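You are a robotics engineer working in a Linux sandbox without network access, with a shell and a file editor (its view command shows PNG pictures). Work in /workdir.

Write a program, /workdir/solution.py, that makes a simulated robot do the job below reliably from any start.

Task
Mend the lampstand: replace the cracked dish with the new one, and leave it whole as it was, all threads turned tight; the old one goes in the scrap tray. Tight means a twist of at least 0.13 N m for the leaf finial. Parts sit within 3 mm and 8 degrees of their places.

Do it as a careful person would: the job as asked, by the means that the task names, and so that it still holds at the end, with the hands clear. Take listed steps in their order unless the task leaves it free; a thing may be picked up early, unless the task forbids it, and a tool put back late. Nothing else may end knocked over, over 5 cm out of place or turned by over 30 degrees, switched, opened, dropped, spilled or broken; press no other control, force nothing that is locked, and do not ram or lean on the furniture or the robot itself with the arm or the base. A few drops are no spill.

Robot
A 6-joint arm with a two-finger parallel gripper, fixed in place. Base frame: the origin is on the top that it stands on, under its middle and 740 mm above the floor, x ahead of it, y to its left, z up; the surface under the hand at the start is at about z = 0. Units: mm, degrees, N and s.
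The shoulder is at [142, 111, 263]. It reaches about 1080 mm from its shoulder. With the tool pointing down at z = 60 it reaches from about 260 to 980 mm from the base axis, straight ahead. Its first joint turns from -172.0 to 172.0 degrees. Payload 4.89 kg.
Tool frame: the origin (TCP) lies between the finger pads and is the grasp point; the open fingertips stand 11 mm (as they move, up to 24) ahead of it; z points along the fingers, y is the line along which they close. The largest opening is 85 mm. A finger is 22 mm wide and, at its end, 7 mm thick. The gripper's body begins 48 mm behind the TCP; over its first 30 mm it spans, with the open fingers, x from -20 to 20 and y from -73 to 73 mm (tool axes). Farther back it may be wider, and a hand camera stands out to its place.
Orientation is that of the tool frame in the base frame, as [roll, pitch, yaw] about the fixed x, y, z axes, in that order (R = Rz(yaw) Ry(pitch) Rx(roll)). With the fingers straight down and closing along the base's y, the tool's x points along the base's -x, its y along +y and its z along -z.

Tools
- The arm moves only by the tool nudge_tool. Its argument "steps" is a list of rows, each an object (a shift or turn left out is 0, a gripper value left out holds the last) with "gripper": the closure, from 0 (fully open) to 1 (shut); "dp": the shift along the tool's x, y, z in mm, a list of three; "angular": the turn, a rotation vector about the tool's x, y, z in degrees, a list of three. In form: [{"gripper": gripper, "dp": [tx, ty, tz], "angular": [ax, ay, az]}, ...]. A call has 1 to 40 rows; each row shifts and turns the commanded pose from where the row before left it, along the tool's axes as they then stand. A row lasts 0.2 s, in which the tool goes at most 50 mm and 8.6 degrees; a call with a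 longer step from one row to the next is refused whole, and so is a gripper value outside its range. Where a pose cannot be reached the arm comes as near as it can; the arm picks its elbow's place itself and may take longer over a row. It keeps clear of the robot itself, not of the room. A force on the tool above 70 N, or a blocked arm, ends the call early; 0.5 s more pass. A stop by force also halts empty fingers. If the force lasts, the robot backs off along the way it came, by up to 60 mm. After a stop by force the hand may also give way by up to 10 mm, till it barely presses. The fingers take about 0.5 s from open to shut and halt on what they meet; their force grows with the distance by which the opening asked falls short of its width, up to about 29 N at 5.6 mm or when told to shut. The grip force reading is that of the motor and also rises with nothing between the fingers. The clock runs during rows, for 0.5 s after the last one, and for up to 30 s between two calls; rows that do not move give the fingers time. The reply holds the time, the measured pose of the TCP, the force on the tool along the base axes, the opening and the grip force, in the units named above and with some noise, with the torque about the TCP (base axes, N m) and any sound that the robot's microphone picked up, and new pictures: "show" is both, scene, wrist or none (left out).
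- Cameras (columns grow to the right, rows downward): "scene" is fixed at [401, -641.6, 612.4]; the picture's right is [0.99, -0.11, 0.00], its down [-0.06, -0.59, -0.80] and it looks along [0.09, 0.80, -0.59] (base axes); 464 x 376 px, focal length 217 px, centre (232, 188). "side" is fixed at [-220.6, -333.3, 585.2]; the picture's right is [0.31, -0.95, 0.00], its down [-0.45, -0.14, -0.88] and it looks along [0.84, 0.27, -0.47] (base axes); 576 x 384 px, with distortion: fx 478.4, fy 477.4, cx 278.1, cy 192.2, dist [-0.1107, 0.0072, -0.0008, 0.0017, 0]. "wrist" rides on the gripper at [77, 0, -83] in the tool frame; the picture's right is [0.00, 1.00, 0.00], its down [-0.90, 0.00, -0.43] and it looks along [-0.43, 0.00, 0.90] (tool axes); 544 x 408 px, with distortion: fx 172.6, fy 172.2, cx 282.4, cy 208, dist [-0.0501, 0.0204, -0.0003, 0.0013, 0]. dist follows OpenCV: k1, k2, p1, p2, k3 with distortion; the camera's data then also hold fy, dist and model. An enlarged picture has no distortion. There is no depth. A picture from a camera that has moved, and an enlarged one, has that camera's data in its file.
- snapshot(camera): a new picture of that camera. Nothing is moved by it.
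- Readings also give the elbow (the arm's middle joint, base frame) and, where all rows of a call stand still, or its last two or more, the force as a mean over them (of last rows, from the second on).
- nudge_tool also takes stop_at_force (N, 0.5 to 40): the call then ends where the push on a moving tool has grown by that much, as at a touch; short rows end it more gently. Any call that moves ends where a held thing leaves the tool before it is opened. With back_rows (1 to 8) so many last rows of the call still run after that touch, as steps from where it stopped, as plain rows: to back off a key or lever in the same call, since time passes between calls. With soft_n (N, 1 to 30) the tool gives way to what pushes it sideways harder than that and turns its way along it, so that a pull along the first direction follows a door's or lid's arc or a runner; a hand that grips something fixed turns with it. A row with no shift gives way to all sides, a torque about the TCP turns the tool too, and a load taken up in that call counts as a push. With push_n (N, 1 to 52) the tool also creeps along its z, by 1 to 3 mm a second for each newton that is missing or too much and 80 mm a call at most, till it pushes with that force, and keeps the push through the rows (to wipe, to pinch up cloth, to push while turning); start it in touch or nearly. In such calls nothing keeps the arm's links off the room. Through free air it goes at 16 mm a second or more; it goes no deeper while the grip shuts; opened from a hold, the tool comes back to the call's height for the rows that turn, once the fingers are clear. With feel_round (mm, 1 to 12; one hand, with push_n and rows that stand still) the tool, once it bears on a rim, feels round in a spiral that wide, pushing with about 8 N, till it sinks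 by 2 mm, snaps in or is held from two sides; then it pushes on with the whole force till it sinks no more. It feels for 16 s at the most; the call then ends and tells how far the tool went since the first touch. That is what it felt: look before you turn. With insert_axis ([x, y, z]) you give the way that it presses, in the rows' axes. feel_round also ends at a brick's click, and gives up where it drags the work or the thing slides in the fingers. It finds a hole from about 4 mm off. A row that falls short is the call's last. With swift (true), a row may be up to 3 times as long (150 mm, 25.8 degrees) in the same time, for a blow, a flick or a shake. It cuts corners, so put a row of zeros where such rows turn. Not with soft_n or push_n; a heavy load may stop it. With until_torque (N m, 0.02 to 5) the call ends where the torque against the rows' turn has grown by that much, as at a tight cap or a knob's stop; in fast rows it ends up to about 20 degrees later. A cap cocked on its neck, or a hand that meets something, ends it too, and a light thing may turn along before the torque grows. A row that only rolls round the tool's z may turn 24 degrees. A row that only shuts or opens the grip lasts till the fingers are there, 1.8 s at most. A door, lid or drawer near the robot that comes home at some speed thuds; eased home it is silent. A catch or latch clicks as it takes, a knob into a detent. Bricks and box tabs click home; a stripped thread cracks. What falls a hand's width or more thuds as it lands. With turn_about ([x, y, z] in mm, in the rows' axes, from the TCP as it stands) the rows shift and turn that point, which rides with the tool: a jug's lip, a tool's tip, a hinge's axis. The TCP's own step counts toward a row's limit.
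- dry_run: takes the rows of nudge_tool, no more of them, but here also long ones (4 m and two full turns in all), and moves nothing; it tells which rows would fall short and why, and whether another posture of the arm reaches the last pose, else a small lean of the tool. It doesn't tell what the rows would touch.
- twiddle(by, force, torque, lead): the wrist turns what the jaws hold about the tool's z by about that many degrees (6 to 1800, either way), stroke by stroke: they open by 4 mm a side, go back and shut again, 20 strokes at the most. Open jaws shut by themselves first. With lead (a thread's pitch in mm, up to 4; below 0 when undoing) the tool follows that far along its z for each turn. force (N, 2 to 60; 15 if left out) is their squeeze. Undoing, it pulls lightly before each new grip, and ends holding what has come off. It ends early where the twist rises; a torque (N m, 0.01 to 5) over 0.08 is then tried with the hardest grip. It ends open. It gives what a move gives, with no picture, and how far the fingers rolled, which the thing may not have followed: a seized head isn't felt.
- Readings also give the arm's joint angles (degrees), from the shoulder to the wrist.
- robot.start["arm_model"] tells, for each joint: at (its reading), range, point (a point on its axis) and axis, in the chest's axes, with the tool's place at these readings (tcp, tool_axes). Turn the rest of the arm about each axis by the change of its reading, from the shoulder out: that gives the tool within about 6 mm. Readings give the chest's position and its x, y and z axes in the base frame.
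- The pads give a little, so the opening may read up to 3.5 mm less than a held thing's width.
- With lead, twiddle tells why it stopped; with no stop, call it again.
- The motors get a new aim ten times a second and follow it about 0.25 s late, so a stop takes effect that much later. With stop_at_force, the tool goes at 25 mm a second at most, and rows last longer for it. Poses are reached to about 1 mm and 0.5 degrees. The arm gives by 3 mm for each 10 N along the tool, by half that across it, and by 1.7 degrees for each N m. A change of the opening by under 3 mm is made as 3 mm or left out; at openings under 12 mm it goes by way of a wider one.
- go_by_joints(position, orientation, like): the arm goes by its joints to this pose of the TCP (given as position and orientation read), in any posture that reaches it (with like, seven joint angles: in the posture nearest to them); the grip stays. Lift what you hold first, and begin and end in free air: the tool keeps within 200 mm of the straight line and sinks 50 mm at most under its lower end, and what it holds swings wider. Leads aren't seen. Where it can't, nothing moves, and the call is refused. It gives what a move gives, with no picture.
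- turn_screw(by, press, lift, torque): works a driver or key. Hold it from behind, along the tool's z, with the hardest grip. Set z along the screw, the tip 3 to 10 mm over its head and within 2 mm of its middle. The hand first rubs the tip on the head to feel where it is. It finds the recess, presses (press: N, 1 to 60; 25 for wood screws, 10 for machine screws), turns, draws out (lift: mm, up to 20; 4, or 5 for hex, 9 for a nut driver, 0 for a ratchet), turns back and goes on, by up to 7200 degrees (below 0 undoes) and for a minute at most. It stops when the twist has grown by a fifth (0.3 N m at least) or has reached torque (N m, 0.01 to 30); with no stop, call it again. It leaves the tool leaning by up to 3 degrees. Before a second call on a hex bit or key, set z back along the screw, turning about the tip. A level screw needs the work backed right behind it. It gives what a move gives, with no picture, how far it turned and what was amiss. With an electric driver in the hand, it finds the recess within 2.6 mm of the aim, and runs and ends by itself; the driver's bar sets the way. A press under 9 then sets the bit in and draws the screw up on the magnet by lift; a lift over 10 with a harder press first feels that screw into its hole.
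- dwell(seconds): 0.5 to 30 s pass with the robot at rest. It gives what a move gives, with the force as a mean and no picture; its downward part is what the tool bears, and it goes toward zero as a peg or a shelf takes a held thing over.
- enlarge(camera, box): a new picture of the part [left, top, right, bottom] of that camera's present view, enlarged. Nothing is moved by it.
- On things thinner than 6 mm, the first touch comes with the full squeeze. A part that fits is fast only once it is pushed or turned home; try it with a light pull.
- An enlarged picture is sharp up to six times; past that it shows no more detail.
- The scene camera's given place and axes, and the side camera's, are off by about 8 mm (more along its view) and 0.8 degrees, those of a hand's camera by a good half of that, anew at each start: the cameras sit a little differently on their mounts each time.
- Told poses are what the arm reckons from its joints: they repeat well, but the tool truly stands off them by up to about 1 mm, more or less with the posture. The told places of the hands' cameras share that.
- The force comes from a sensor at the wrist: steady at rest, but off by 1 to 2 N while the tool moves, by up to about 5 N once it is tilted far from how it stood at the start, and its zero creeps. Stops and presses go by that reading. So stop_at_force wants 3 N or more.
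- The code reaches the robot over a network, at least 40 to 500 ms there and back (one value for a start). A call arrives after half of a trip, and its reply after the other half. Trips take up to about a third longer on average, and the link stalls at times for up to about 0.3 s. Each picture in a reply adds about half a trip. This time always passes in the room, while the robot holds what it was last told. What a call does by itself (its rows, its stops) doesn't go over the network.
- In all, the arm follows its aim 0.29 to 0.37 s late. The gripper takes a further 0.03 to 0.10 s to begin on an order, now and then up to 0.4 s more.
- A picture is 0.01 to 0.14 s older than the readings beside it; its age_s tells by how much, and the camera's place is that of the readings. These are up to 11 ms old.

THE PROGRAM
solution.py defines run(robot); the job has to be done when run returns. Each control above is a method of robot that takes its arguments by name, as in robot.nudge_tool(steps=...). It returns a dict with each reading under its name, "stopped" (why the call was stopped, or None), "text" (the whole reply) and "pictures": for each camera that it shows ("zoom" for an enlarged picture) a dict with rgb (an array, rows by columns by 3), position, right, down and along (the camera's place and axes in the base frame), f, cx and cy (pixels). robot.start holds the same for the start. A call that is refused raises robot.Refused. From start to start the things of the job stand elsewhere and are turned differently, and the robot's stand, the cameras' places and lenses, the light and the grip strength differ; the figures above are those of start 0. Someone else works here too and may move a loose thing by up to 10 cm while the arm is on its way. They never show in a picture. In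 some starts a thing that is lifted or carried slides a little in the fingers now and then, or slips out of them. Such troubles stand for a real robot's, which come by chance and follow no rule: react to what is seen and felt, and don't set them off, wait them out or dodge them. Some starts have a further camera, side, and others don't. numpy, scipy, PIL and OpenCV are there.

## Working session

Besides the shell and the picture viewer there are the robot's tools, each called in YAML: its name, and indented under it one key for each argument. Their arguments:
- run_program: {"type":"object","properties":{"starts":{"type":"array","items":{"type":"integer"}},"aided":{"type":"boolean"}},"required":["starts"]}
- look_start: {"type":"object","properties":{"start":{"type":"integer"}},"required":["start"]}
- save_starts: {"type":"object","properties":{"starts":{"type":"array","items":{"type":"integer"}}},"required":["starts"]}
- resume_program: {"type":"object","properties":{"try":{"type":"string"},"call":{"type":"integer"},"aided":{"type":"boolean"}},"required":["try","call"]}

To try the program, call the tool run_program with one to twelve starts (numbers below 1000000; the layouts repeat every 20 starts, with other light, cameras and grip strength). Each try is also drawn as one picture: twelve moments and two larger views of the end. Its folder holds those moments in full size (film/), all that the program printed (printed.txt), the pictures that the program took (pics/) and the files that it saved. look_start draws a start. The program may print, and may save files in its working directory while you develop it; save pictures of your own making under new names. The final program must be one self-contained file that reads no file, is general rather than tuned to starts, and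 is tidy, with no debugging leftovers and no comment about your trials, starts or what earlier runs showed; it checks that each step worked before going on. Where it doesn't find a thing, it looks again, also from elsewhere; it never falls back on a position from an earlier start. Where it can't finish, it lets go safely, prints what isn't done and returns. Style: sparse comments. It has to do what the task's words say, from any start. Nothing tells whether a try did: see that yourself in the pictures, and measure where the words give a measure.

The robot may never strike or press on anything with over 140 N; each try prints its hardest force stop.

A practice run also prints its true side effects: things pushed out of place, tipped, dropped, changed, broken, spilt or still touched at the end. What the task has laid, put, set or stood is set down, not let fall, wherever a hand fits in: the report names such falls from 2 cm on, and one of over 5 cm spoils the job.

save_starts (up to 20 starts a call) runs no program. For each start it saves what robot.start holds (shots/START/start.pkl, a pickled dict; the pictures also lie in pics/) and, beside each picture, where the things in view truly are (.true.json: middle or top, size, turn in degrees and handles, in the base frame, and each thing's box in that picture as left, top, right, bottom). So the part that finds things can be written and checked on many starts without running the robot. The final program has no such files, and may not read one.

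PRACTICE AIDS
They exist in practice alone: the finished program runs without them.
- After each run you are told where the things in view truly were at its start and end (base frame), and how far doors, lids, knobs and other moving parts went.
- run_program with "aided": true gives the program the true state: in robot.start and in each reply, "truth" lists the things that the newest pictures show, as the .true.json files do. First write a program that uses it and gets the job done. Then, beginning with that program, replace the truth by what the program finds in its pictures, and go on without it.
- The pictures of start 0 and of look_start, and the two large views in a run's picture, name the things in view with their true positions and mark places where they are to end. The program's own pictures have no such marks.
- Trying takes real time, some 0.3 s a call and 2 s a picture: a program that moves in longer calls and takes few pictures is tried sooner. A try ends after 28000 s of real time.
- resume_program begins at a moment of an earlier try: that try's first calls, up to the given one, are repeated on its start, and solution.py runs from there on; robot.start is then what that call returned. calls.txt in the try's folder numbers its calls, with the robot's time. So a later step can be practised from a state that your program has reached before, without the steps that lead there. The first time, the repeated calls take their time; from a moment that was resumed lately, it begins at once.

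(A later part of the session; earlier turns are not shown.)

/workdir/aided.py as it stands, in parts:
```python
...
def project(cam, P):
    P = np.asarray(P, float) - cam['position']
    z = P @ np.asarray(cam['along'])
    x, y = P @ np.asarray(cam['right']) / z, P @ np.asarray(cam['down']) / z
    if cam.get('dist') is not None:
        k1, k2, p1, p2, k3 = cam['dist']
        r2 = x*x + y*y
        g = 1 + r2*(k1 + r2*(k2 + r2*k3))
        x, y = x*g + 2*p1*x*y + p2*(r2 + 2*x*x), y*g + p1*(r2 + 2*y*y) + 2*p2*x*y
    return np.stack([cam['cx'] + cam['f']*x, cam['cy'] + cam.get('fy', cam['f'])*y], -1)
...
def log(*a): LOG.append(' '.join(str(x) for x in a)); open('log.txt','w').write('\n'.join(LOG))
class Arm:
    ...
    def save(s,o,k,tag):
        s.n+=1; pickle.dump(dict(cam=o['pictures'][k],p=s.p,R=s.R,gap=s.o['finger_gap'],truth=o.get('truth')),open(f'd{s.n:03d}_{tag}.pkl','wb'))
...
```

run_program:
  starts: [0,1,2,3]
  aided: true

```text
start 0: the program ran to its end; ended at 403 s after 270 calls; force stops 0; side effects: none; picture: runs/008_start0/film.png
truly, at the start (base frame, mm): new dish middle [833.0, -119.0, 12.0], turned -90.0 degrees; vase stem middle [600.0, -90.0, 128.0], turned 0.0 degrees; small wick dish middle [600.0, -90.0, 160.0], turned 0.0 degrees; leaf finial middle [600.0, -90.0, 199.0], turned 0.0 degrees; cracked dish middle [600.0, -90.0, 94.0], turned 0.0 degrees; scrap tray top [800.0, 55.0, 4.0], turned 0.0 degrees; leaflet middle [418.0, 140.0, 133.0], turned -10.0 degrees; lamp foot middle [600.0, -90.0, 90.0], turned 0.0 degrees
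truly, at the end (base frame, mm): new dish middle [601.0, -89.0, 94.0], turned -92.0 degrees; vase stem middle [600.0, -90.0, 128.0], turned 1.0 degrees; small wick dish middle [601.0, -89.0, 160.0], turned 0.0 degrees; leaf finial middle [677.0, -376.0, 9.0], turned 61.0 degrees; cracked dish middle [801.0, 56.0, 16.0], turned 16.0 degrees; scrap tray top [800.0, 55.0, 4.0], turned 0.0 degrees; lamp foot middle [600.0, -89.0, 90.0], turned -2.0 degrees
LOST old 1 238.5 tcp [ -3.  -8. 220.] lies [ 1.  1. 82.] 0
LOST small 0 353.4 tcp [-110. -190.   62.] lies [-108. -188.    0.] 0
LOST fin 0 400.9 tcp [  21. -289.  253.] lies [  77. -286.  -13.] 102
FAIL fin lies tilted 102 at [ 677. -376.  -13.]

start 1: the program ran to its end; ended at 269 s after 226 calls; force stops 27, the hardest at 207 N; side effects: lp foot was pushed out of place; lp finial is still touched; picture: runs/008_start1/film.png
truly, at the start (base frame, mm): new dish middle [683.0, -469.0, 12.0], turned -143.0 degrees; vase stem middle [538.0, -240.0, 128.0], turned -45.0 degrees; small wick dish middle [538.0, -240.0, 160.0], turned -45.0 degrees; leaf finial middle [538.0, -240.0, 199.0], turned -45.0 degrees; cracked dish middle [537.0, -240.0, 94.0], turned -45.0 degrees; scrap tray top [781.0, -279.0, 4.0], turned -45.0 degrees; leaflet middle [741.0, 39.0, 133.0], turned -46.0 degrees
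truly, at the end (base frame, mm): new dish middle [535.0, -233.0, 12.0], turned -138.0 degrees; vase stem middle [539.0, -241.0, 260.0], turned -26.0 degrees; small wick dish middle [539.0, -241.0, 292.0], turned -26.0 degrees; leaf finial middle [539.0, -242.0, 331.0], turned -22.0 degrees; cracked dish middle [539.0, -241.0, 226.0], turned -26.0 degrees; scrap tray top [781.0, -279.0, 4.0], turned -45.0 degrees; lamp foot middle [539.0, -241.0, 222.0], turned -26.0 degrees; scrap tray middle [781.0, -279.0, 9.0], turned -45.0 degrees; leaflet middle [741.0, 39.0, 133.0], turned -46.0 degrees
LOST old 1 115.6 tcp [-132. -132.  143.] lies [-181. -161.   82.] 0
LOST stem 0 190.3 tcp [-242. -196.  214.] lies [-244. -190.  106.] 0
FAIL no hole small

start 2: the program ran to its end; ended at 618 s after 318 calls; force stops 0; side effects: none; picture: runs/008_start2/film.png
truly, at the start (base frame, mm): new dish middle [709.0, -403.0, 12.0], turned -128.0 degrees; vase stem middle [573.0, -205.0, 128.0], turned -45.0 degrees; small wick dish middle [573.0, -205.0, 160.0], turned -45.0 degrees; leaf finial middle [573.0, -205.0, 199.0], turned -45.0 degrees; cracked dish middle [573.0, -205.0, 94.0], turned -45.0 degrees; scrap tray top [817.0, -244.0, 4.0], turned -45.0 degrees
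truly, at the end (base frame, mm): new dish middle [574.0, -205.0, 94.0], turned -122.0 degrees; vase stem middle [574.0, -205.0, 128.0], turned -42.0 degrees; small wick dish middle [573.0, -205.0, 160.0], turned -47.0 degrees; leaf finial middle [573.0, -205.0, 199.0], turned 37.0 degrees; cracked dish middle [817.0, -245.0, 16.0], turned -37.0 degrees; scrap tray top [817.0, -244.0, 4.0], turned -45.0 degrees; lamp foot middle [573.0, -205.0, 90.0], turned -45.0 degrees; scrap tray middle [817.0, -244.0, 9.0], turned -45.0 degrees; leaflet middle [694.0, 95.0, 133.0], turned -56.0 degrees

start 3: the program ran to its end; ended at 365 s after 265 calls; force stops 42, the hardest at 204 N; side effects: lp foot was pushed out of place; picture: runs/008_start3/film.png
truly, at the start (base frame, mm): new dish middle [540.0, -534.0, 12.0], turned 170.0 degrees; vase stem middle [502.0, -276.0, 128.0], turned -45.0 degrees; small wick dish middle [502.0, -276.0, 160.0], turned -45.0 degrees; leaf finial middle [502.0, -276.0, 199.0], turned -45.0 degrees; cracked dish middle [502.0, -276.0, 94.0], turned -45.0 degrees; scrap tray top [746.0, -314.0, 4.0], turned -45.0 degrees; leaflet middle [592.0, -4.0, 133.0], turned -42.0 degrees
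truly, at the end (base frame, mm): new dish middle [504.0, -278.0, 16.0], turned -177.0 degrees; vase stem middle [559.0, -323.0, 143.0], turned -39.0 degrees; small wick dish middle [566.0, -329.0, 174.0], turned -39.0 degrees; leaf finial middle [574.0, -335.0, 212.0], turned -50.0 degrees; cracked dish middle [552.0, -318.0, 111.0], turned -39.0 degrees; scrap tray top [746.0, -314.0, 4.0], turned -45.0 degrees; lamp foot middle [551.0, -317.0, 106.0], turned -39.0 degrees; leaflet middle [592.0, -4.0, 133.0], turned -42.0 degrees; scrap tray middle [746.0, -314.0, 9.0], turned -45.0 degrees
LOST small 1 82.6 tcp [ -0.  -1. 220.] lies [  0.   0. 150.] 0
LOST small 1 96.7 tcp [  0.   0. 220.] lies [ -1.   1. 150.] 0
LOST small 1 110.8 tcp [ -1.   1. 220.] lies [ -2.   2. 150.] 0
LOST small 1 125.0 tcp [ -2.   2. 220.] lies [ -4.   3. 150.] 0
LOST stem 1 146.2 tcp [ -1.   0. 215.] lies [ -5.   4. 106.] 0
LOST stem 1 170.1 tcp [ -1.   2. 215.] lies [ -5.   5. 106.] 0
LOST stem 1 193.2 tcp [ -2.   2. 215.] lies [ -6.   6. 106.] 0
LOST stem 1 219.6 tcp [-128. -131.  214.] lies [-131. -124.  106.] 0
LOST stem 0 320.6 tcp [  3.  -4. 291.] lies [ -1.   2. 130.] 0
LOST stem 0 341.8 tcp [  5.  -4. 262.] lies [  3.  -2. 130.] 0
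LOST stem 0 362.3 tcp [  9.  -8. 262.] lies [ 57. -47. 117.] 16
FAIL stem lies tilted 16 at [ 559. -323.  117.]
```

```bash
cd /workdir/runs; for s in 1 3; do echo == $s; head -14 008_start$s/log.txt | cut -c1-170; done; echo == 2; grep -v '^un' 008_start2/log.txt | cut -c1-150 | head -110
```

```text
== 1
NOTE 36.9 ['out of reach, approached as far as the arm can: row 40 (row 40: joint 6 at its end (1 is at the shoulder); short by 2.0 mm and 8.0 degrees)']
NOTE 37.8 ['out of reach, approached as far as the arm can: row 1 (row 1: joint 6 at its end (1 is at the shoulder); short by 18.0 mm and 4.0 degrees)']
NOTE 38.7 ['out of reach, approached as far as the arm can: row 1 (row 1: joint 6 at its end (1 is at the shoulder); short by 18.0 mm and 3.0 degrees)']
un 0 289.0 291.1 [0.1 0.3 1. ] [0.5 0.3 0.2]
down fin 52.2 [ 5.18830920e-01  3.10216783e-03 -6.10000000e+00]
pick small 54.5 [ 538. -240.  150.] -45.0 0
gap small 25.6 42.0 [-3.1 -1.4  0.8]
lifted small 65.5 [ -0.2  -0.1 -24.7]
STOP 69.3 [ 325.5 -298.4  179.7] stopped in row 4: the force on the tool passed its limit at 81 N (the readings are from after the stop); the commanded pose is now the me
down small 70.5 [ -0.36796564  -1.73145751 147.7       ]
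pick stem 72.8 [ 325. -296.  106.] -75.0 0
STOP 80.5 [ 325.4 -297.8  179.4] stopped in row 1: the force on the tool passed its limit at 93 N (the readings are from after the stop); the commanded pose is now the me
STOP 81.7 [ 325.8 -298.3  179.6] stopped in row 1: the force on the tool passed its limit at 94 N (the readings are from after the stop); the commanded pose is now the me
STOP 82.7 [ 325.8 -298.6  179.6] stopped in row 1: the force on the tool passed its limit at 92 N (the readings are from after the stop); the commanded pose is now the me
== 3
NOTE 45.1 ['out of reach, approached as far as the arm can: row 1 (row 1: joint 6 at its end (1 is at the shoulder); short by 10.0 mm and 1.0 degrees)']
NOTE 46.3 ['out of reach, approached as far as the arm can: row 1 (row 1: joint 6 at its end (1 is at the shoulder); short by 12.0 mm and 1.0 degrees)']
un 0 266.6 268.7 [-0.3 -0.4  0. ] [-0.2 -0.4 -0.5]
down fin 62.3 [ 0.21883092  0.10310217 -5.7       ]
pick small 65.3 [ 502. -276.  150.] -45.0 0
gap small 25.5 34.8 [1.9 2.  0.9]
LOST small [ 501.8 -276.6  219.8] (array([ 502., -276.,  150.]), -44.0, 0)
pick small 82.6 [ 502. -276.  150.] -44.0 0
gap small 25.5 34.8 [0.7 1.4 1.1]
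LOST small [ 502.3 -275.6  220.2] (array([ 501., -275.,  150.]), -44.0, 0)
pick small 96.7 [ 501. -275.  150.] -44.0 0
gap small 25.5 34.7 [-0.4 -0.1  0.7]
LOST small [ 500.6 -274.8  220.3] (array([ 500., -274.,  150.]), -44.0, 0)
pick small 110.8 [ 500. -274.  150.] -44.0 0
== 2
down fin 182.5 [ 0.61883092 -0.19689783  0.        ]
pick small 185.2 [ 573. -205.  150.] -45.0 0
gap small 23.8 28.2 [-0.4  0.1  0.3]
lifted small 201.1 [-0.2  0.3 -1.5]
down small 208.5 [ 0.33203436 -0.23145751  0.2       ]
pick stem 211.2 [ 573. -205.  106.] -45.0 0
gap stem 35.1 28.0 [0.1 0.8 0.4]
lifted stem 226.2 [-0.6  0.5 -2.8]
down stem 233.7 [ 0.97922061  0.17922061 -0.6       ]
pick old 236.3 [ 573. -205.   82.] -45.0 0
gap old 23.8 27.8 [-1.1  0.9  0.1]
lifted old 257.4 [-1.1  0.5 -2.7]
down old 265.1 [ 0.38152794 -0.55577226 -0.13811744]
pick new 267.7 [ 709. -403.    0.] -128.0 0
gap new 24.2 28.5 [0.1 0.1 0.9]
lifted new 281.9 [-0.7  0.7 -2.9]
inhand new [0.1 0.2 0.4] 0
try new [0 0] [-0.5 -0.3 -9.6] False
seat new -0.23811743539063457 [-1.3 -0.1 -2.3] stopped in row 19: the force on the tool changed by as much as was asked; the commanded pose now lies o
pick stem 300.5 [ 447. -332.    0.] -64.0 0
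gap stem 35.1 27.9 [-0.6  0.1  0.4]
lifted stem 316.6 [ 0.1 -0.1 -2.9]
inhand stem [-0.   0.2 -0.8] 0
try stem [0 0] [ 0.1  0.5 -9. ] False
seat stem 0.19999999999998863 [-0.6  0.1  0.4] stopped in row 14: the force on the tool changed by as much as was asked; the commanded pose now lies o
pick small 335.3 [ 361. -262.    0.] -70.0 0
gap small 23.8 27.9 [-0.1  0.5 -0.2]
lifted small 348.8 [ 0.2  0.  -1.1]
inhand small [ 1.1 -0.7 -0.4] 0
try small [0 0] [ 0.4 -0.7 -9.1] False
seat small -0.7000274155608395 [-1.   0.3  1. ] stopped in row 5: the force on the tool changed by as much as was asked; the commanded pose now lies o
pick fin 368.9 [ 383. -424.    0.] -67.0 0
gap fin 5.9 26.7 [-0.2  0.8 -0.4]
lifted fin 385.8 [-0.2  0.2 -0.9]
inhand fin [-0.5 -0.7 -1.1] 0
try fin [0 0] [ 0.1 -0.2 -2.7] False
onrod [ 573.  -205.1  226.8] [-1.5 -1.4 -0.6]
in 0 [ 572.9 -205.2  226.3] -131 [-2.   0.4  5.1] -0.02 0.04 None
in 1 [ 572.9 -205.2  226.5] -130 [-0.6  0.9 -0.5] -0.02 0.03 None
in 2 [ 573.  -204.9  226.7] -131 [-0.2  0.1 -0.1] -0.02 0.02 None
in 3 [ 572.9 -205.3  226.2] -130 [ 1.1 -0.1 -0.9] -0.01 0.01 None
in 4 [ 573.  -204.9  226.4] -130 [1.7 0.  0.3] -0.01 0.02 None
in 5 [ 573.1 -204.7  226.6] -130 [3.1 1.  0. ] -0.01 0.03 None
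in 6 [ 572.9 -205.5  226.3] -131 [-4.  -0.4 -0.1] -0.02 0.03 None
in 7 [ 573.  -204.8  225.9] -131 [-0.5  0.1 -0.4] -0.02 0.02 None
in 8 [ 573.2 -204.9  226. ] -130 [ 0.2  0.7 -0.3] -0.02 0.02 None
in 9 [ 573.1 -204.9  226.3] -131 [ 3.6  0.9 -0.6] 0.0 0.03 None
in 10 [ 573.3 -204.8  226.1] -131 [-1.1  3.3  0.2] 0.0 0.01 None
STOP 595.1 [ 573.1 -204.9  225.8] stopped in row 30: the torque grew by the amount asked; the commanded pose is now the measured one
in 11 [ 573.1 -204.9  225.8] -130 [0.  0.6 0.2] -0.01 -0.09 stopped in row 30: the torque grew by the amount asked; the commanded pose is now the meas
  t -129.9 -0.08
  t -131.6 0.08
  t -133.5 0.12
  t -135.4 0.12
  t -137.3 0.17
  t -139.4 0.17
  t -141.4 0.19
  t -143.3 0.21
```

```bash
cd /workdir/runs; grep -E 'STOP|LOST|NOTE|lifted|inhand|gap|MOVED' 008_start0/log.txt | cut -c1-170
```

```text
gap small 22.4 29.0 [0.1 0.7 0.8]
lifted small 187.9 [-0.4  0.2 -1. ]
gap stem 35.6 28.2 [-0.1  0.2 -0.1]
lifted stem 210.7 [-1.1 -0.8 -1.9]
gap old 22.4 28.6 [-0.6  0.4 -0.6]
STOP 235.5 [597.3 -98.2 220.1] stopped in row 14: the held thing left the tool; the commanded pose is now the measured one
LOST old [597.3 -98.2 220.1] (array([601., -89.,  82.]), -6.0, 0)
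gap old 22.0 29.1 [-0.5  0.2 -0.7]
lifted old 250.3 [-0.5  0.4 -3.6]
gap new 22.4 29.2 [-1.8  0.3 -1.4]
lifted new 279.8 [-1.5 -0.1 -4.6]
inhand new [1.1 2.8 0.6] 0
gap stem 35.6 28.8 [ 0.3 -0.1  0.7]
lifted stem 321.4 [ 0.1  0.4 -1.5]
inhand stem [-0.4 -0.8 -0.2] 0
gap small 22.0 28.4 [-0.8  0.6  0.6]
STOP 349.8 [ 490.1 -279.7   62.5] stopped in row 4: the held thing left the tool; the commanded pose is now the measured one
LOST small [ 490.1 -279.7   62.5] (array([ 492., -278.,    0.]), -23.0, 0)
gap small 22.4 28.9 [ 0.1 -0.1  0.6]
lifted small 364.8 [-0.2 -0.5 -0.9]
inhand small [-0.9  0.5  0.3] 0
gap fin 5.9 27.4 [-0.1 -0.1  1.4]
lifted fin 396.3 [ 0.5 -0.6 -0.8]
STOP 398.4 [ 620.8 -379.2  252.6] stopped in row 6: the held thing left the tool; the commanded pose is now the measured one
NOTE 398.4 ['heard: thud']
LOST fin [ 620.8 -379.2  252.6] (array([ 677., -376.,  -13.]), 61.0, 102)
```

```bash
cd /workdir/runs; grep -h MOVED 008_*/log.txt | head; ls 008_start2/*.pkl | sed 's/.*\///;s/.pkl//' | tr '\n' ' '; cd ..; cat > pk.py <<'E'
import sys,pickle,numpy as np,glob
from PIL import Image
def tile(ims,cols,sc=1,out='v/a.png'):
    ims=[np.array(Image.fromarray(i).resize((int(i.shape[1]*sc),int(i.shape[0]*sc)),Image.LANCZOS)) for i in ims]
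    H=max(i.shape[0] for i in ims);W=max(i.shape[1] for i in ims)
    M=np.zeros((H*((len(ims)+cols-1)//cols),W*cols,3),np.uint8)
    for k,i in enumerate(ims): M[k//cols*H:k//cols*H+i.shape[0],k%cols*W:k%cols*W+i.shape[1]]=i
    Image.fromarray(M).save(out)
def load(pat): return [pickle.load(open(f,'rb')) for f in sorted(glob.glob(pat))]
if __name__=='__main__':
    tile([d['cam']['rgb'] for p in sys.argv[3:] for d in load(p)],int(sys.argv[1]),float(sys.argv[2]))
E
python3 pk.py 4 0.8 'runs/008_start2/*survey*' 'runs/008_start1/*survey*' 'runs/008_start2/*cal*' 'runs/008_start2/*_rod_*'
```

```text
d001_w_fin_wrist d002_survey d003_survey d004_cal d005_cal d006_cal d007_cal d008_w_fin_wrist d009_w_tray_wrist d010_held_fin d011_held2_fin d012_w_small_wrist d013_see_small d014_near_small_wrist d015_held_small d016_held2_small d017_w_stem_wrist d018_see_stem d019_near_stem_wrist d020_held_stem d021_held2_stem d022_w_old_wrist d023_see_old d024_near_old_wrist d025_held_old d026_held2_old d027_w_new_wrist d028_see_new d029_near_new_wrist d030_held_new d031_rod_new d032_held2_new d033_w_stem_wrist d034_see_stem d035_near_stem_wrist d036_held_stem d037_rod_stem d038_held2_stem d039_w_small_wrist d040_see_small d041_near_small_wrist d042_held_small d043_rod_small d044_held2_small d045_w_fin_wrist d046_see_fin d047_near_fin_wrist d048_held_fin d049_rod_fin d050_held2_fin d051_end Traceback (most recent call last):
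  File "/workdir/pk.py", line 11, in <module>
    tile([d['cam']['rgb'] for p in sys.argv[3:] for d in load(p)],int(sys.argv[1]),float(sys.argv[2]))
                                                         ~~~~^^^
  File "/workdir/pk.py", line 9, in load
    def load(pat): return [pickle.load(open(f,'rb')) for f in sorted(glob.glob(pat))]
                           ~~~~~~~~~~~^^^^^^^^^^^^^^
_pickle.UnpicklingError: could not find MARK
```

View /workdir/v/a.png

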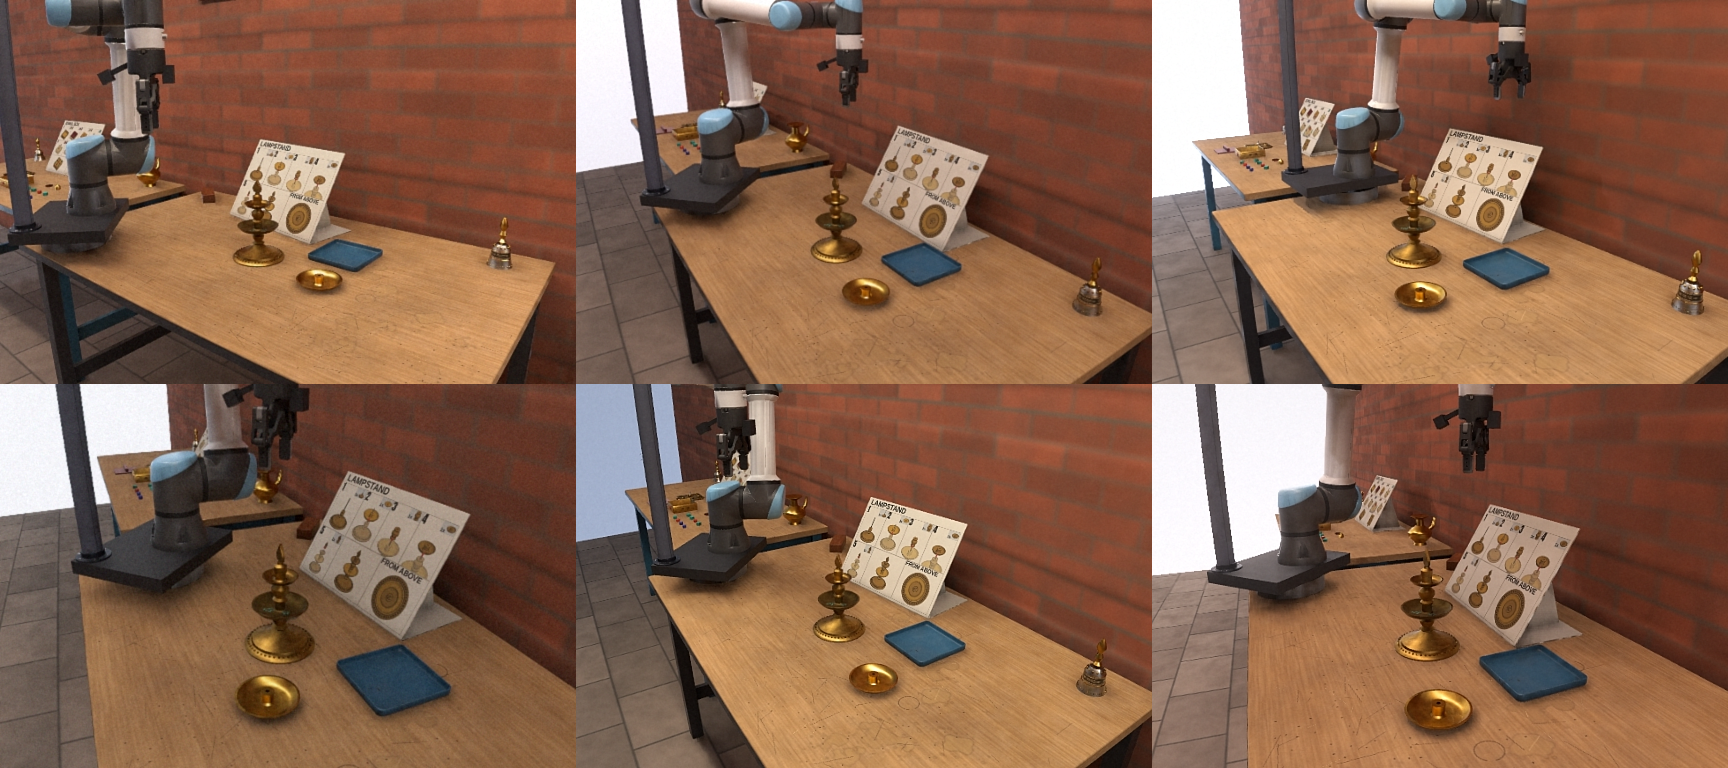

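```bash
cd /workdir; python3 pk.py 4 0.7 'runs/008_start2/*survey*.pkl' 'runs/008_start1/*survey*.pkl' 'runs/008_start2/*cal.pkl' 'runs/008_start2/*_rod_*.pkl'
```

```text
(no output)
```

View /workdir/v/a.png

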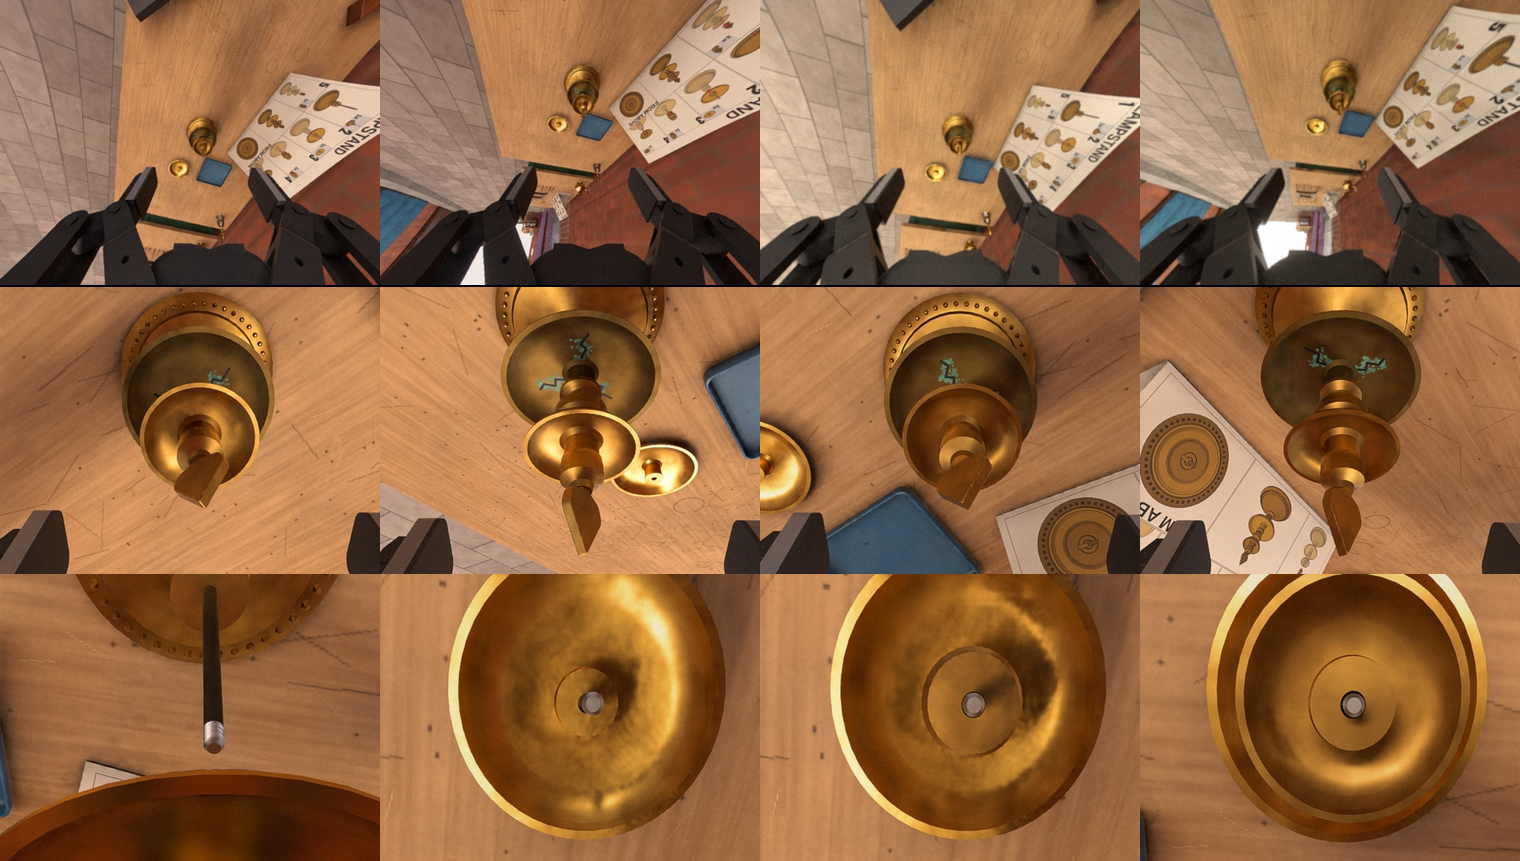

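```bash
cd /workdir; mkdir -p src; cat > src/a_head.py <<'E'
"""Mend the lampstand: take it apart, swap the cracked dish and screw it together again.

Parts are found by matching their edges in the hand camera, whose mount is first
calibrated on the lamp. Units are mm, degrees and N; frames are the robot's base frame.
"""
from dataclasses import dataclass

import cv2
import numpy as np
from scipy import ndimage
from scipy.optimize import least_squares
from scipy.spatial.transform import Rotation

UP = np.array([0.0, 0.0, 1.0])


def vec(*values):
    return np.array(values, float)


def norm(v):
    return np.linalg.norm(v, axis=-1)


def spin(rotvec):
    return Rotation.from_rotvec(rotvec, degrees=True).as_matrix()


def heading(angle):
    return vec(np.cos(np.radians(angle)), np.sin(np.radians(angle)), 0)


def bearing(v):
    return np.degrees(np.arctan2(v[1], v[0]))


def wrap(angle, period=360.0):
    return (angle + period / 2) % period - period / 2


def flat(p, z=0.0):
    return vec(p[0], p[1], z)


def grid(half, step):
    line = np.arange(-np.ceil(half / step), np.ceil(half / step) + 1) * step
    x, y = np.meshgrid(line, line)
    return np.stack([x.ravel(), y.ravel(), np.zeros(x.size)], 1)


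@dataclass
class Pose:
    R: np.ndarray
    t: np.ndarray

    def __call__(self, points):
        return points @ self.R.T + self.t

    def __matmul__(self, other):
        return Pose(self.R @ other.R, self(other.t))

    def inverse(self):
        return Pose(self.R.T, -self.R.T @ self.t)

    def shifted(self, by):
        return Pose(self.R, self.t + by)

    @property
    def lean(self):
        return np.degrees(np.arccos(np.clip(self.R[2, 2], -1, 1)))

    @property
    def yaw(self):
        return bearing(self.R[:, 0])


def upright(t, yaw=0.0):
    return Pose(spin(UP * yaw), np.array(t, float))
E
cat > src/b_shapes.py <<'E'


# ---------------------------------------------------------------- the parts

class Shape:
    """Turned pieces (radius, height outlines) on one axis, with an optional flat leaf."""
    CELL, MARGIN = 0.25, 30.0

    def __init__(self, pieces, leaf=None):
        self.pieces = [np.array(p, float) for p in pieces]
        self.leaf = None if leaf is None else np.array(leaf, float)
        corners = np.vstack(self.pieces + ([] if leaf is None else [self.leaf]))
        self.radius, self.height = corners.max(0)
        self.middle = UP * (corners[:, 1].min() + self.height) / 2
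        self.size = np.hypot(self.radius, self.height - self.middle[2])
        self.turned = self._distances(self.pieces)
        self.blade = None if leaf is None else self._distances([self.leaf])

    def _distances(self, outlines):
        size = (vec(self.height + 2 * self.MARGIN, self.radius + self.MARGIN) / self.CELL).astype(int)
        solid = np.zeros(size, np.uint8)
        for outline in outlines:
            cv2.fillPoly(solid, [np.round((outline + (0, self.MARGIN)) / self.CELL).astype(np.int32)], 1)
        return self.CELL * (ndimage.distance_transform_edt(1 - solid) - ndimage.distance_transform_edt(solid))

    def _lookup(self, table, r, z):
        row = np.clip(((z + self.MARGIN) / self.CELL + 0.5).astype(int), 0, table.shape[0] - 1)
        return table[row, np.minimum((r / self.CELL + 0.5).astype(int), table.shape[1] - 1)]

    def distance(self, P):
        x, y, z = P[..., 0], P[..., 1], P[..., 2]
        d = self._lookup(self.turned, np.hypot(x, y), z)
        if self.leaf is not None:
            d = np.minimum(d, np.maximum(self._lookup(self.blade, abs(x), z), abs(y) - LEAF_HALF))
        return d

    def edges(self, eye, spacing):
        """Points and tangents of the creases and silhouettes for an eye in the shape's frame."""
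        out = []
        rho, phi = max(np.hypot(eye[0], eye[1]), 1e-6), np.arctan2(eye[1], eye[0])

        def line(a, b):
            n = max(1, int(round(norm(b - a) / spacing)))
            out.append((a + np.outer((np.arange(n) + 0.5) / n, b - a), np.tile((b - a) / norm(b - a), (n, 1))))

        for piece in self.pieces:
            along = np.diff(piece, axis=0)
            along /= norm(along)[:, None]
            normal = np.stack([along[:, 1], -along[:, 0]], 1)
            for i, (nr, nz) in enumerate(normal):
                (r, z), (r1, z1) = piece[i], piece[i + 1]
                if abs(nr) > 1e-6 and abs(c := (nr * r + nz * (z - eye[2])) / (nr * rho)) < 1:
                    for a in (phi + np.arccos(c), phi - np.arccos(c)):
                        line(vec(r * np.cos(a), r * np.sin(a), z), vec(r1 * np.cos(a), r1 * np.sin(a), z1))
                if i == 0 or r < 1:
                    continue
                a = np.linspace(0, 2 * np.pi, max(16, int(2 * np.pi * r / spacing)), endpoint=False)
                if along[i] @ along[i - 1] > np.cos(np.radians(38)):
                    facing = np.outer(rho * np.cos(a - phi) - r, normal[i - 1:i + 1, 0]) \
                        + (eye[2] - z) * normal[i - 1:i + 1, 1]
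                    a = a[facing[:, 0] * facing[:, 1] < 0]
                out.append((np.stack([r * np.cos(a), r * np.sin(a), z + 0 * a], 1),
                            np.stack([-np.sin(a), np.cos(a), 0 * a], 1)))
        if self.leaf is not None:
            for (x, z), (x1, z1) in zip(self.leaf[1:-1], self.leaf[2:]):
                for sx in (-1, 1):
                    for y in (-LEAF_HALF, LEAF_HALF):
                        line(vec(sx * x, y, z), vec(sx * x1, y, z1))
            line(vec(0, -LEAF_HALF, self.height), vec(0, LEAF_HALF, self.height))
        return np.vstack([p for p, _ in out]), np.vstack([t for _, t in out])


def raised(outline, by):
    return [(r, z + by) for r, z in outline]


LEAF_HALF = 3.0
LEAF = [(0, 21), (5.5, 21), (9.5, 22.8), (13.5, 28), (15, 33), (14.3, 38), (0, 58)]
COLLAR = [(3, 8), (3, 0), (12.4, 0), (13, 1), (13, 14), (7, 18), (5.5, 21.5), (0, 21.5)]
DISH = [(3.5, 0), (30, 0), (44, 3.5), (53, 9), (58, 15), (58, 16), (54, 16), (50, 10.5), (42, 6), (30, 4),
        (15, 4), (12, 7), (12, 24), (3.5, 24), (3.5, 0)]
WICK = [(3.5, 0), (21, 0), (31, 4), (36, 11), (36, 12), (33, 12), (29, 6), (21, 3.5), (14, 3.5), (12, 5.5),
        (12, 20), (3.5, 20), (3.5, 0)]
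STEM = [(3.5, 0), (12, 0), (15, 1.5), (15, 5), (10.5, 9), (18, 22), (18, 28), (11.5, 36), (10, 39), (15, 41),
        (15, 44), (3.5, 44), (3.5, 0)]
FOOT = [(0, 0), (75, 0), (75, 5), (64, 9), (60, 14), (42, 26), (22, 36), (12, 44), (16, 49), (10, 54), (17, 64),
        (17, 68), (11, 76), (15, 79), (15, 82), (0, 82)]
ROD = [(0, 82), (3, 82), (3, 178), (2.2, 179), (0, 179)]
E
cat > src/c_view.py <<'E'


# ---------------------------------------------------------------- seeing

class View:
    """A picture with its camera; `mount` corrects the told place (mm) and axes (degrees)."""

    def __init__(self, picture, mount=np.zeros(6)):
        self.rgb = picture["rgb"]
        self.told = Pose(np.array([picture[k] for k in ("right", "down", "along")], float).T,
                         np.array(picture["position"], float))
        self.focal = vec(picture["f"], picture.get("fy", picture["f"]))
        self.centre = vec(picture["cx"], picture["cy"]) - 0.5
        self.dist = picture.get("dist")
        self.mount(mount)
        self.hidden = np.zeros(self.rgb.shape[:2], bool)
        smooth = cv2.GaussianBlur(np.log(self.rgb.astype(np.float32) + 25), (0, 0), 1.0)
        gx, gy = (cv2.Scharr(smooth, cv2.CV_32F, *d) / 32 for d in ((1, 0), (0, 1)))
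        self.tensor = np.stack([(gx * gx - gy * gy).sum(2), 2 * (gx * gy).sum(2), (gx * gx + gy * gy).sum(2)], 2)
        self.floor = 4 * float(np.median(self.tensor[..., 2])) + 1e-4
        self.fields = {}

    def mount(self, mount):
        self.pose = self.told @ Pose(spin(mount[3:]), mount[:3])

    def pixels(self, P):
        q = (P - self.pose.t) @ self.pose.R
        x, y = (q[..., i] / np.maximum(q[..., 2], 1.0) for i in (0, 1))
        if self.dist is not None:
            k1, k2, p1, p2, k3 = self.dist
            r2 = np.minimum(x * x + y * y, 5.0)
            gain = 1 + r2 * (k1 + r2 * (k2 + r2 * k3))
            x, y = x * gain + 2 * p1 * x * y + p2 * (r2 + 2 * x * x), y * gain + p1 * (r2 + 2 * y * y) + 2 * p2 * x * y
        return np.stack([x, y], -1) * self.focal + self.centre

    def scale(self, point):
        return self.focal[0] / max((point - self.pose.t) @ self.pose.R[:, 2], 30.0)

    def sample(self, image, uv):
        """The image's nearest pixels, and whether each lies in the picture and is not hidden."""
        u, v = (np.round(uv[..., i]).astype(int) for i in (0, 1))
        uc, vc = np.clip(u, 0, image.shape[1] - 1), np.clip(v, 0, image.shape[0] - 1)
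        return image[vc, uc], (u == uc) & (v == vc) & ~self.hidden[vc, uc]

    def field(self, blur):
        """Edge directions as doubled angles, near unit length on any clear edge."""
        blur = max(0.5, round(blur * 2) / 2)
        if blur not in self.fields:
            t = cv2.GaussianBlur(self.tensor, (0, 0), blur)
            self.fields[blur] = t[..., :2] / (t[..., 2:] + self.floor)
        return self.fields[blur]

    def outline(self, shape, pose, others=(), spacing=2.0):
        """The shape's visible edge points and their normals in the picture."""
        P, T = shape.edges(pose.inverse()(self.pose.t), spacing)
        P, T = pose(P), T @ pose.R.T
        toward = self.pose.t - P
        toward /= norm(toward)[:, None]
        for body, at in [(shape, pose), *others]:
            back = at.inverse()
            if body is not shape and norm(np.cross(at(body.middle) - P, toward)).min(initial=1e3) > body.size:
                continue
            reach = min(norm(at(body.middle) - pose(shape.middle)) + body.size + shape.size, 160)
            steps = np.cumsum(np.linspace(0.7, 2.5, int(reach / 1.6)))
            rays = back(P)[:, None] + steps[:, None] * (toward @ at.R)[:, None]
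            seen = body.distance(rays).min(1, initial=0) > -0.55
            P, T, toward = P[seen], T[seen], toward[seen]
        along = self.pixels(P + 0.05 * T) - self.pixels(P - 0.05 * T)
        keep = norm(along) > 0.03 * self.scale(pose.t)
        return P[keep], (along[:, ::-1] * (1, -1))[keep] / norm(along[keep])[:, None]

    def agreement(self, P, normals, shifts, slack):
        """For each shift of the points, how well the picture's edges run along them (up to 1)."""
        if len(P) < 8:
            return np.zeros(len(shifts))
        field = self.field(slack * self.scale(P.mean(0)))
        doubled = np.stack([normals[:, 0] ** 2 - normals[:, 1] ** 2, 2 * normals[:, 0] * normals[:, 1]], 1)
        values, seen = self.sample(field, self.pixels(P + shifts[:, None]))
        return ((values * doubled).sum(2) * seen).sum(1) / np.maximum(seen.sum(1), 0.7 * len(P))

    def match(self, P, normals, reach):
        """The nearest clear edge within `reach` mm of each point: its pixel and a weight."""
        span = max(2.0, reach * self.scale(P.mean(0)))
        steps = np.arange(-span - 0.5, span + 0.75, 0.5)
        uv = self.pixels(P)
        line = (uv[:, None] + steps[:, None] * normals[:, None]).astype(np.float32)
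        t = cv2.remap(self.tensor, line[..., 0], line[..., 1], cv2.INTER_LINEAR)
        nx, ny = normals[:, :1], normals[:, 1:]
        across = t[..., 0] * (nx * nx - ny * ny) + t[..., 1] * 2 * nx * ny
        mid = across[:, 1:-1]
        clear = (mid / (t[:, 1:-1, 2] + self.floor)).clip(0) * ((mid >= across[:, :-2]) & (mid > across[:, 2:]))
        best = (clear ** 2 * mid.clip(0) ** 0.25 * np.exp(-(steps[1:-1] / span) ** 2)).argmax(1)
        rows = np.arange(len(P))
        a, b, c = (across[rows, best + i] for i in range(3))
        offset = steps[best + 1] + 0.25 * ((a - c) / np.minimum(a - 2 * b + c, -1e-9)).clip(-1, 1)
        weight = clear[rows, best] * (clear[rows, best] > 0.3) * self.sample(self.hidden, uv)[1]
        return uv + offset[:, None] * normals, weight


def moved(pose, about, x):
    turn, pivot = spin(x[3:6]), pose(about)
    return Pose(turn @ pose.R, pivot + turn @ (pose.t - pivot) + x[:3])


def refine(views, shape, pose, spread, others=(), reaches=(2.5, 1.5, 0.9), calibrate=False):
    """Fit the pose to the edges; `spread` is the doubt in x, y, z and the three turns (0 is fixed)."""
    spread = np.r_[spread, [6, 6, 6, 0.7, 0.7, 0.7] if calibrate else np.zeros(6)]
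    free = spread > 0
    x = np.zeros(12)

    def place(values):
        x[free] = values
        if calibrate:
            for view in views:
                view.mount(x[6:])
        return moved(pose, shape.middle, x)

    for reach in reaches:
        now, found = place(x[free]), []
        for view in views:
            P, normals = view.outline(shape, now, others)
            if len(P) >= 8:
                target, weight = view.match(P, normals, reach)
                found.append((view, now.inverse()(P), normals, target, weight / view.scale(P.mean(0))))

        def misfit(values):
            at = place(values)
            parts = [w * ((view.pixels(at(P)) - target) * n).sum(1) for view, P, n, target, w in found]
            return np.concatenate([np.arcsinh(3 * r / reach) for r in parts] + [1.5 * values / spread[free]])

        place(least_squares(misfit, x[free], loss="cauchy", max_nfev=12).x)
    return (place(x[free]), x[6:]) if calibrate else place(x[free])


def quality(views, shape, pose, others=()):
    return float(np.mean([v.agreement(*v.outline(shape, pose, others), np.zeros((1, 3)), 0.25)[0] for v in views]))


def slide(views, shape, pose, half, step, others=()):
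    """The best level shift of the pose within `half` mm, and its agreement."""
    shifts = grid(half, step)
    spacing = max(2.0, step, shape.size / 18)
    total = np.mean([v.agreement(*v.outline(shape, pose, others, spacing), shifts, 0.55 * step) for v in views], 0)
    return pose.shifted(shifts[total.argmax()]), float(total.max())
E
cat > dev.py <<'E'
import glob,time
from pk import tile,load
for f in sorted(glob.glob('src/[a-e]_*.py')): exec(compile(open(f).read(),f,'exec'))
def draw(view,*bodies,others=()):
    im=(255*(view.rgb/255.)**.8).astype(np.uint8)
    for shape,pose in bodies:
        P,n=view.outline(shape,pose,others)
        for u in np.round(view.pixels(P)).astype(int):
            if 0<=u[0]<im.shape[1]-1 and 0<=u[1]<im.shape[0]-1: im[u[1]:u[1]+2,u[0]:u[0]+2]=(0,255,255)
    return im
def truth(d,name):
    for t in d['truth'] or []:
        if name in t['name']: return t
np.set_printoptions(precision=2,suppress=True,linewidth=150)
E
cat > t1.py <<'E'
from dev import *
import pickle
lamp=Shape([FOOT,raised(DISH,82),raised(STEM,106),raised(WICK,150),raised(COLLAR,170)],raised(LEAF,170))
ims=[]
for s in range(4):
    D=load(f'runs/008_start{s}/*cal.pkl'); V=[View(d['cam']) for d in D]
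    t=truth(D[0],'finial'); pose=upright(flat(t['centre']),t['yaw'])
    t0=time.time()
    each=[slide([v],lamp,pose,12,1.5) for v in V]
    print(s,[(np.round(p.t-pose.t)[:2].tolist(),round(q,2)) for p,q in each])
    p,m=refine(V,lamp,pose,[5,5,2,0,0,5],reaches=(8,6,4,2.5,1.5,.9,.9),calibrate=True)
    print('  ',p.t,p.yaw,m,quality(V,lamp,p),time.time()-t0)
    if s==0: ims+=[draw(v,(lamp,p)) for v in V[:2]]; m0=m
for k in range(4): ims.append(draw(View(pickle.load(open(f'runs/003_start0/p{k}.pkl','rb')),m0),(lamp,upright([600,-90,0]))))
tile(ims,3,1.2)
E
python3 t1.py
```

```text
0 [([0.0, 4.0], 0.7), ([-4.0, -2.0], 0.68), ([3.0, -6.0], 0.66), ([6.0, 0.0], 0.66)]
   [601.1  -90.75  -1.07] 0.052845358417107344 [ 4.89 -0.15  4.44  0.12  0.07  0.07] 0.72094124960346 1.2210211753845215
1 [([6.0, 9.0], 0.57), ([-9.0, 8.0], 0.59), ([-3.0, -8.0], 0.52), ([8.0, -8.0], 0.62)]
   [ 537.21 -239.98   -1.43] -46.50065331281893 [ 5.08  1.05 10.47 -0.59  0.48  0.17] 0.6983447153045823 1.1257436275482178
2 [([3.0, -4.0], 0.72), ([4.0, 6.0], 0.7), ([-4.0, 6.0], 0.64), ([-6.0, -4.0], 0.62)]
   [ 572.37 -204.29   -4.13] -46.750578425142415 [-7.22 -5.32 -1.33 -1.14  0.65 -0.24] 0.5175923777410105 1.2625701427459717
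3 [([0.0, 9.0], 0.64), ([-8.0, 0.0], 0.55), ([0.0, -8.0], 0.67), ([8.0, 0.0], 0.58)]
   [ 502.02 -275.62   -0.77] -45.578436074673505 [ 5.75  0.98 -6.12 -0.01  0.55 -0.32] 0.7381868642041618 1.2471003532409668
```

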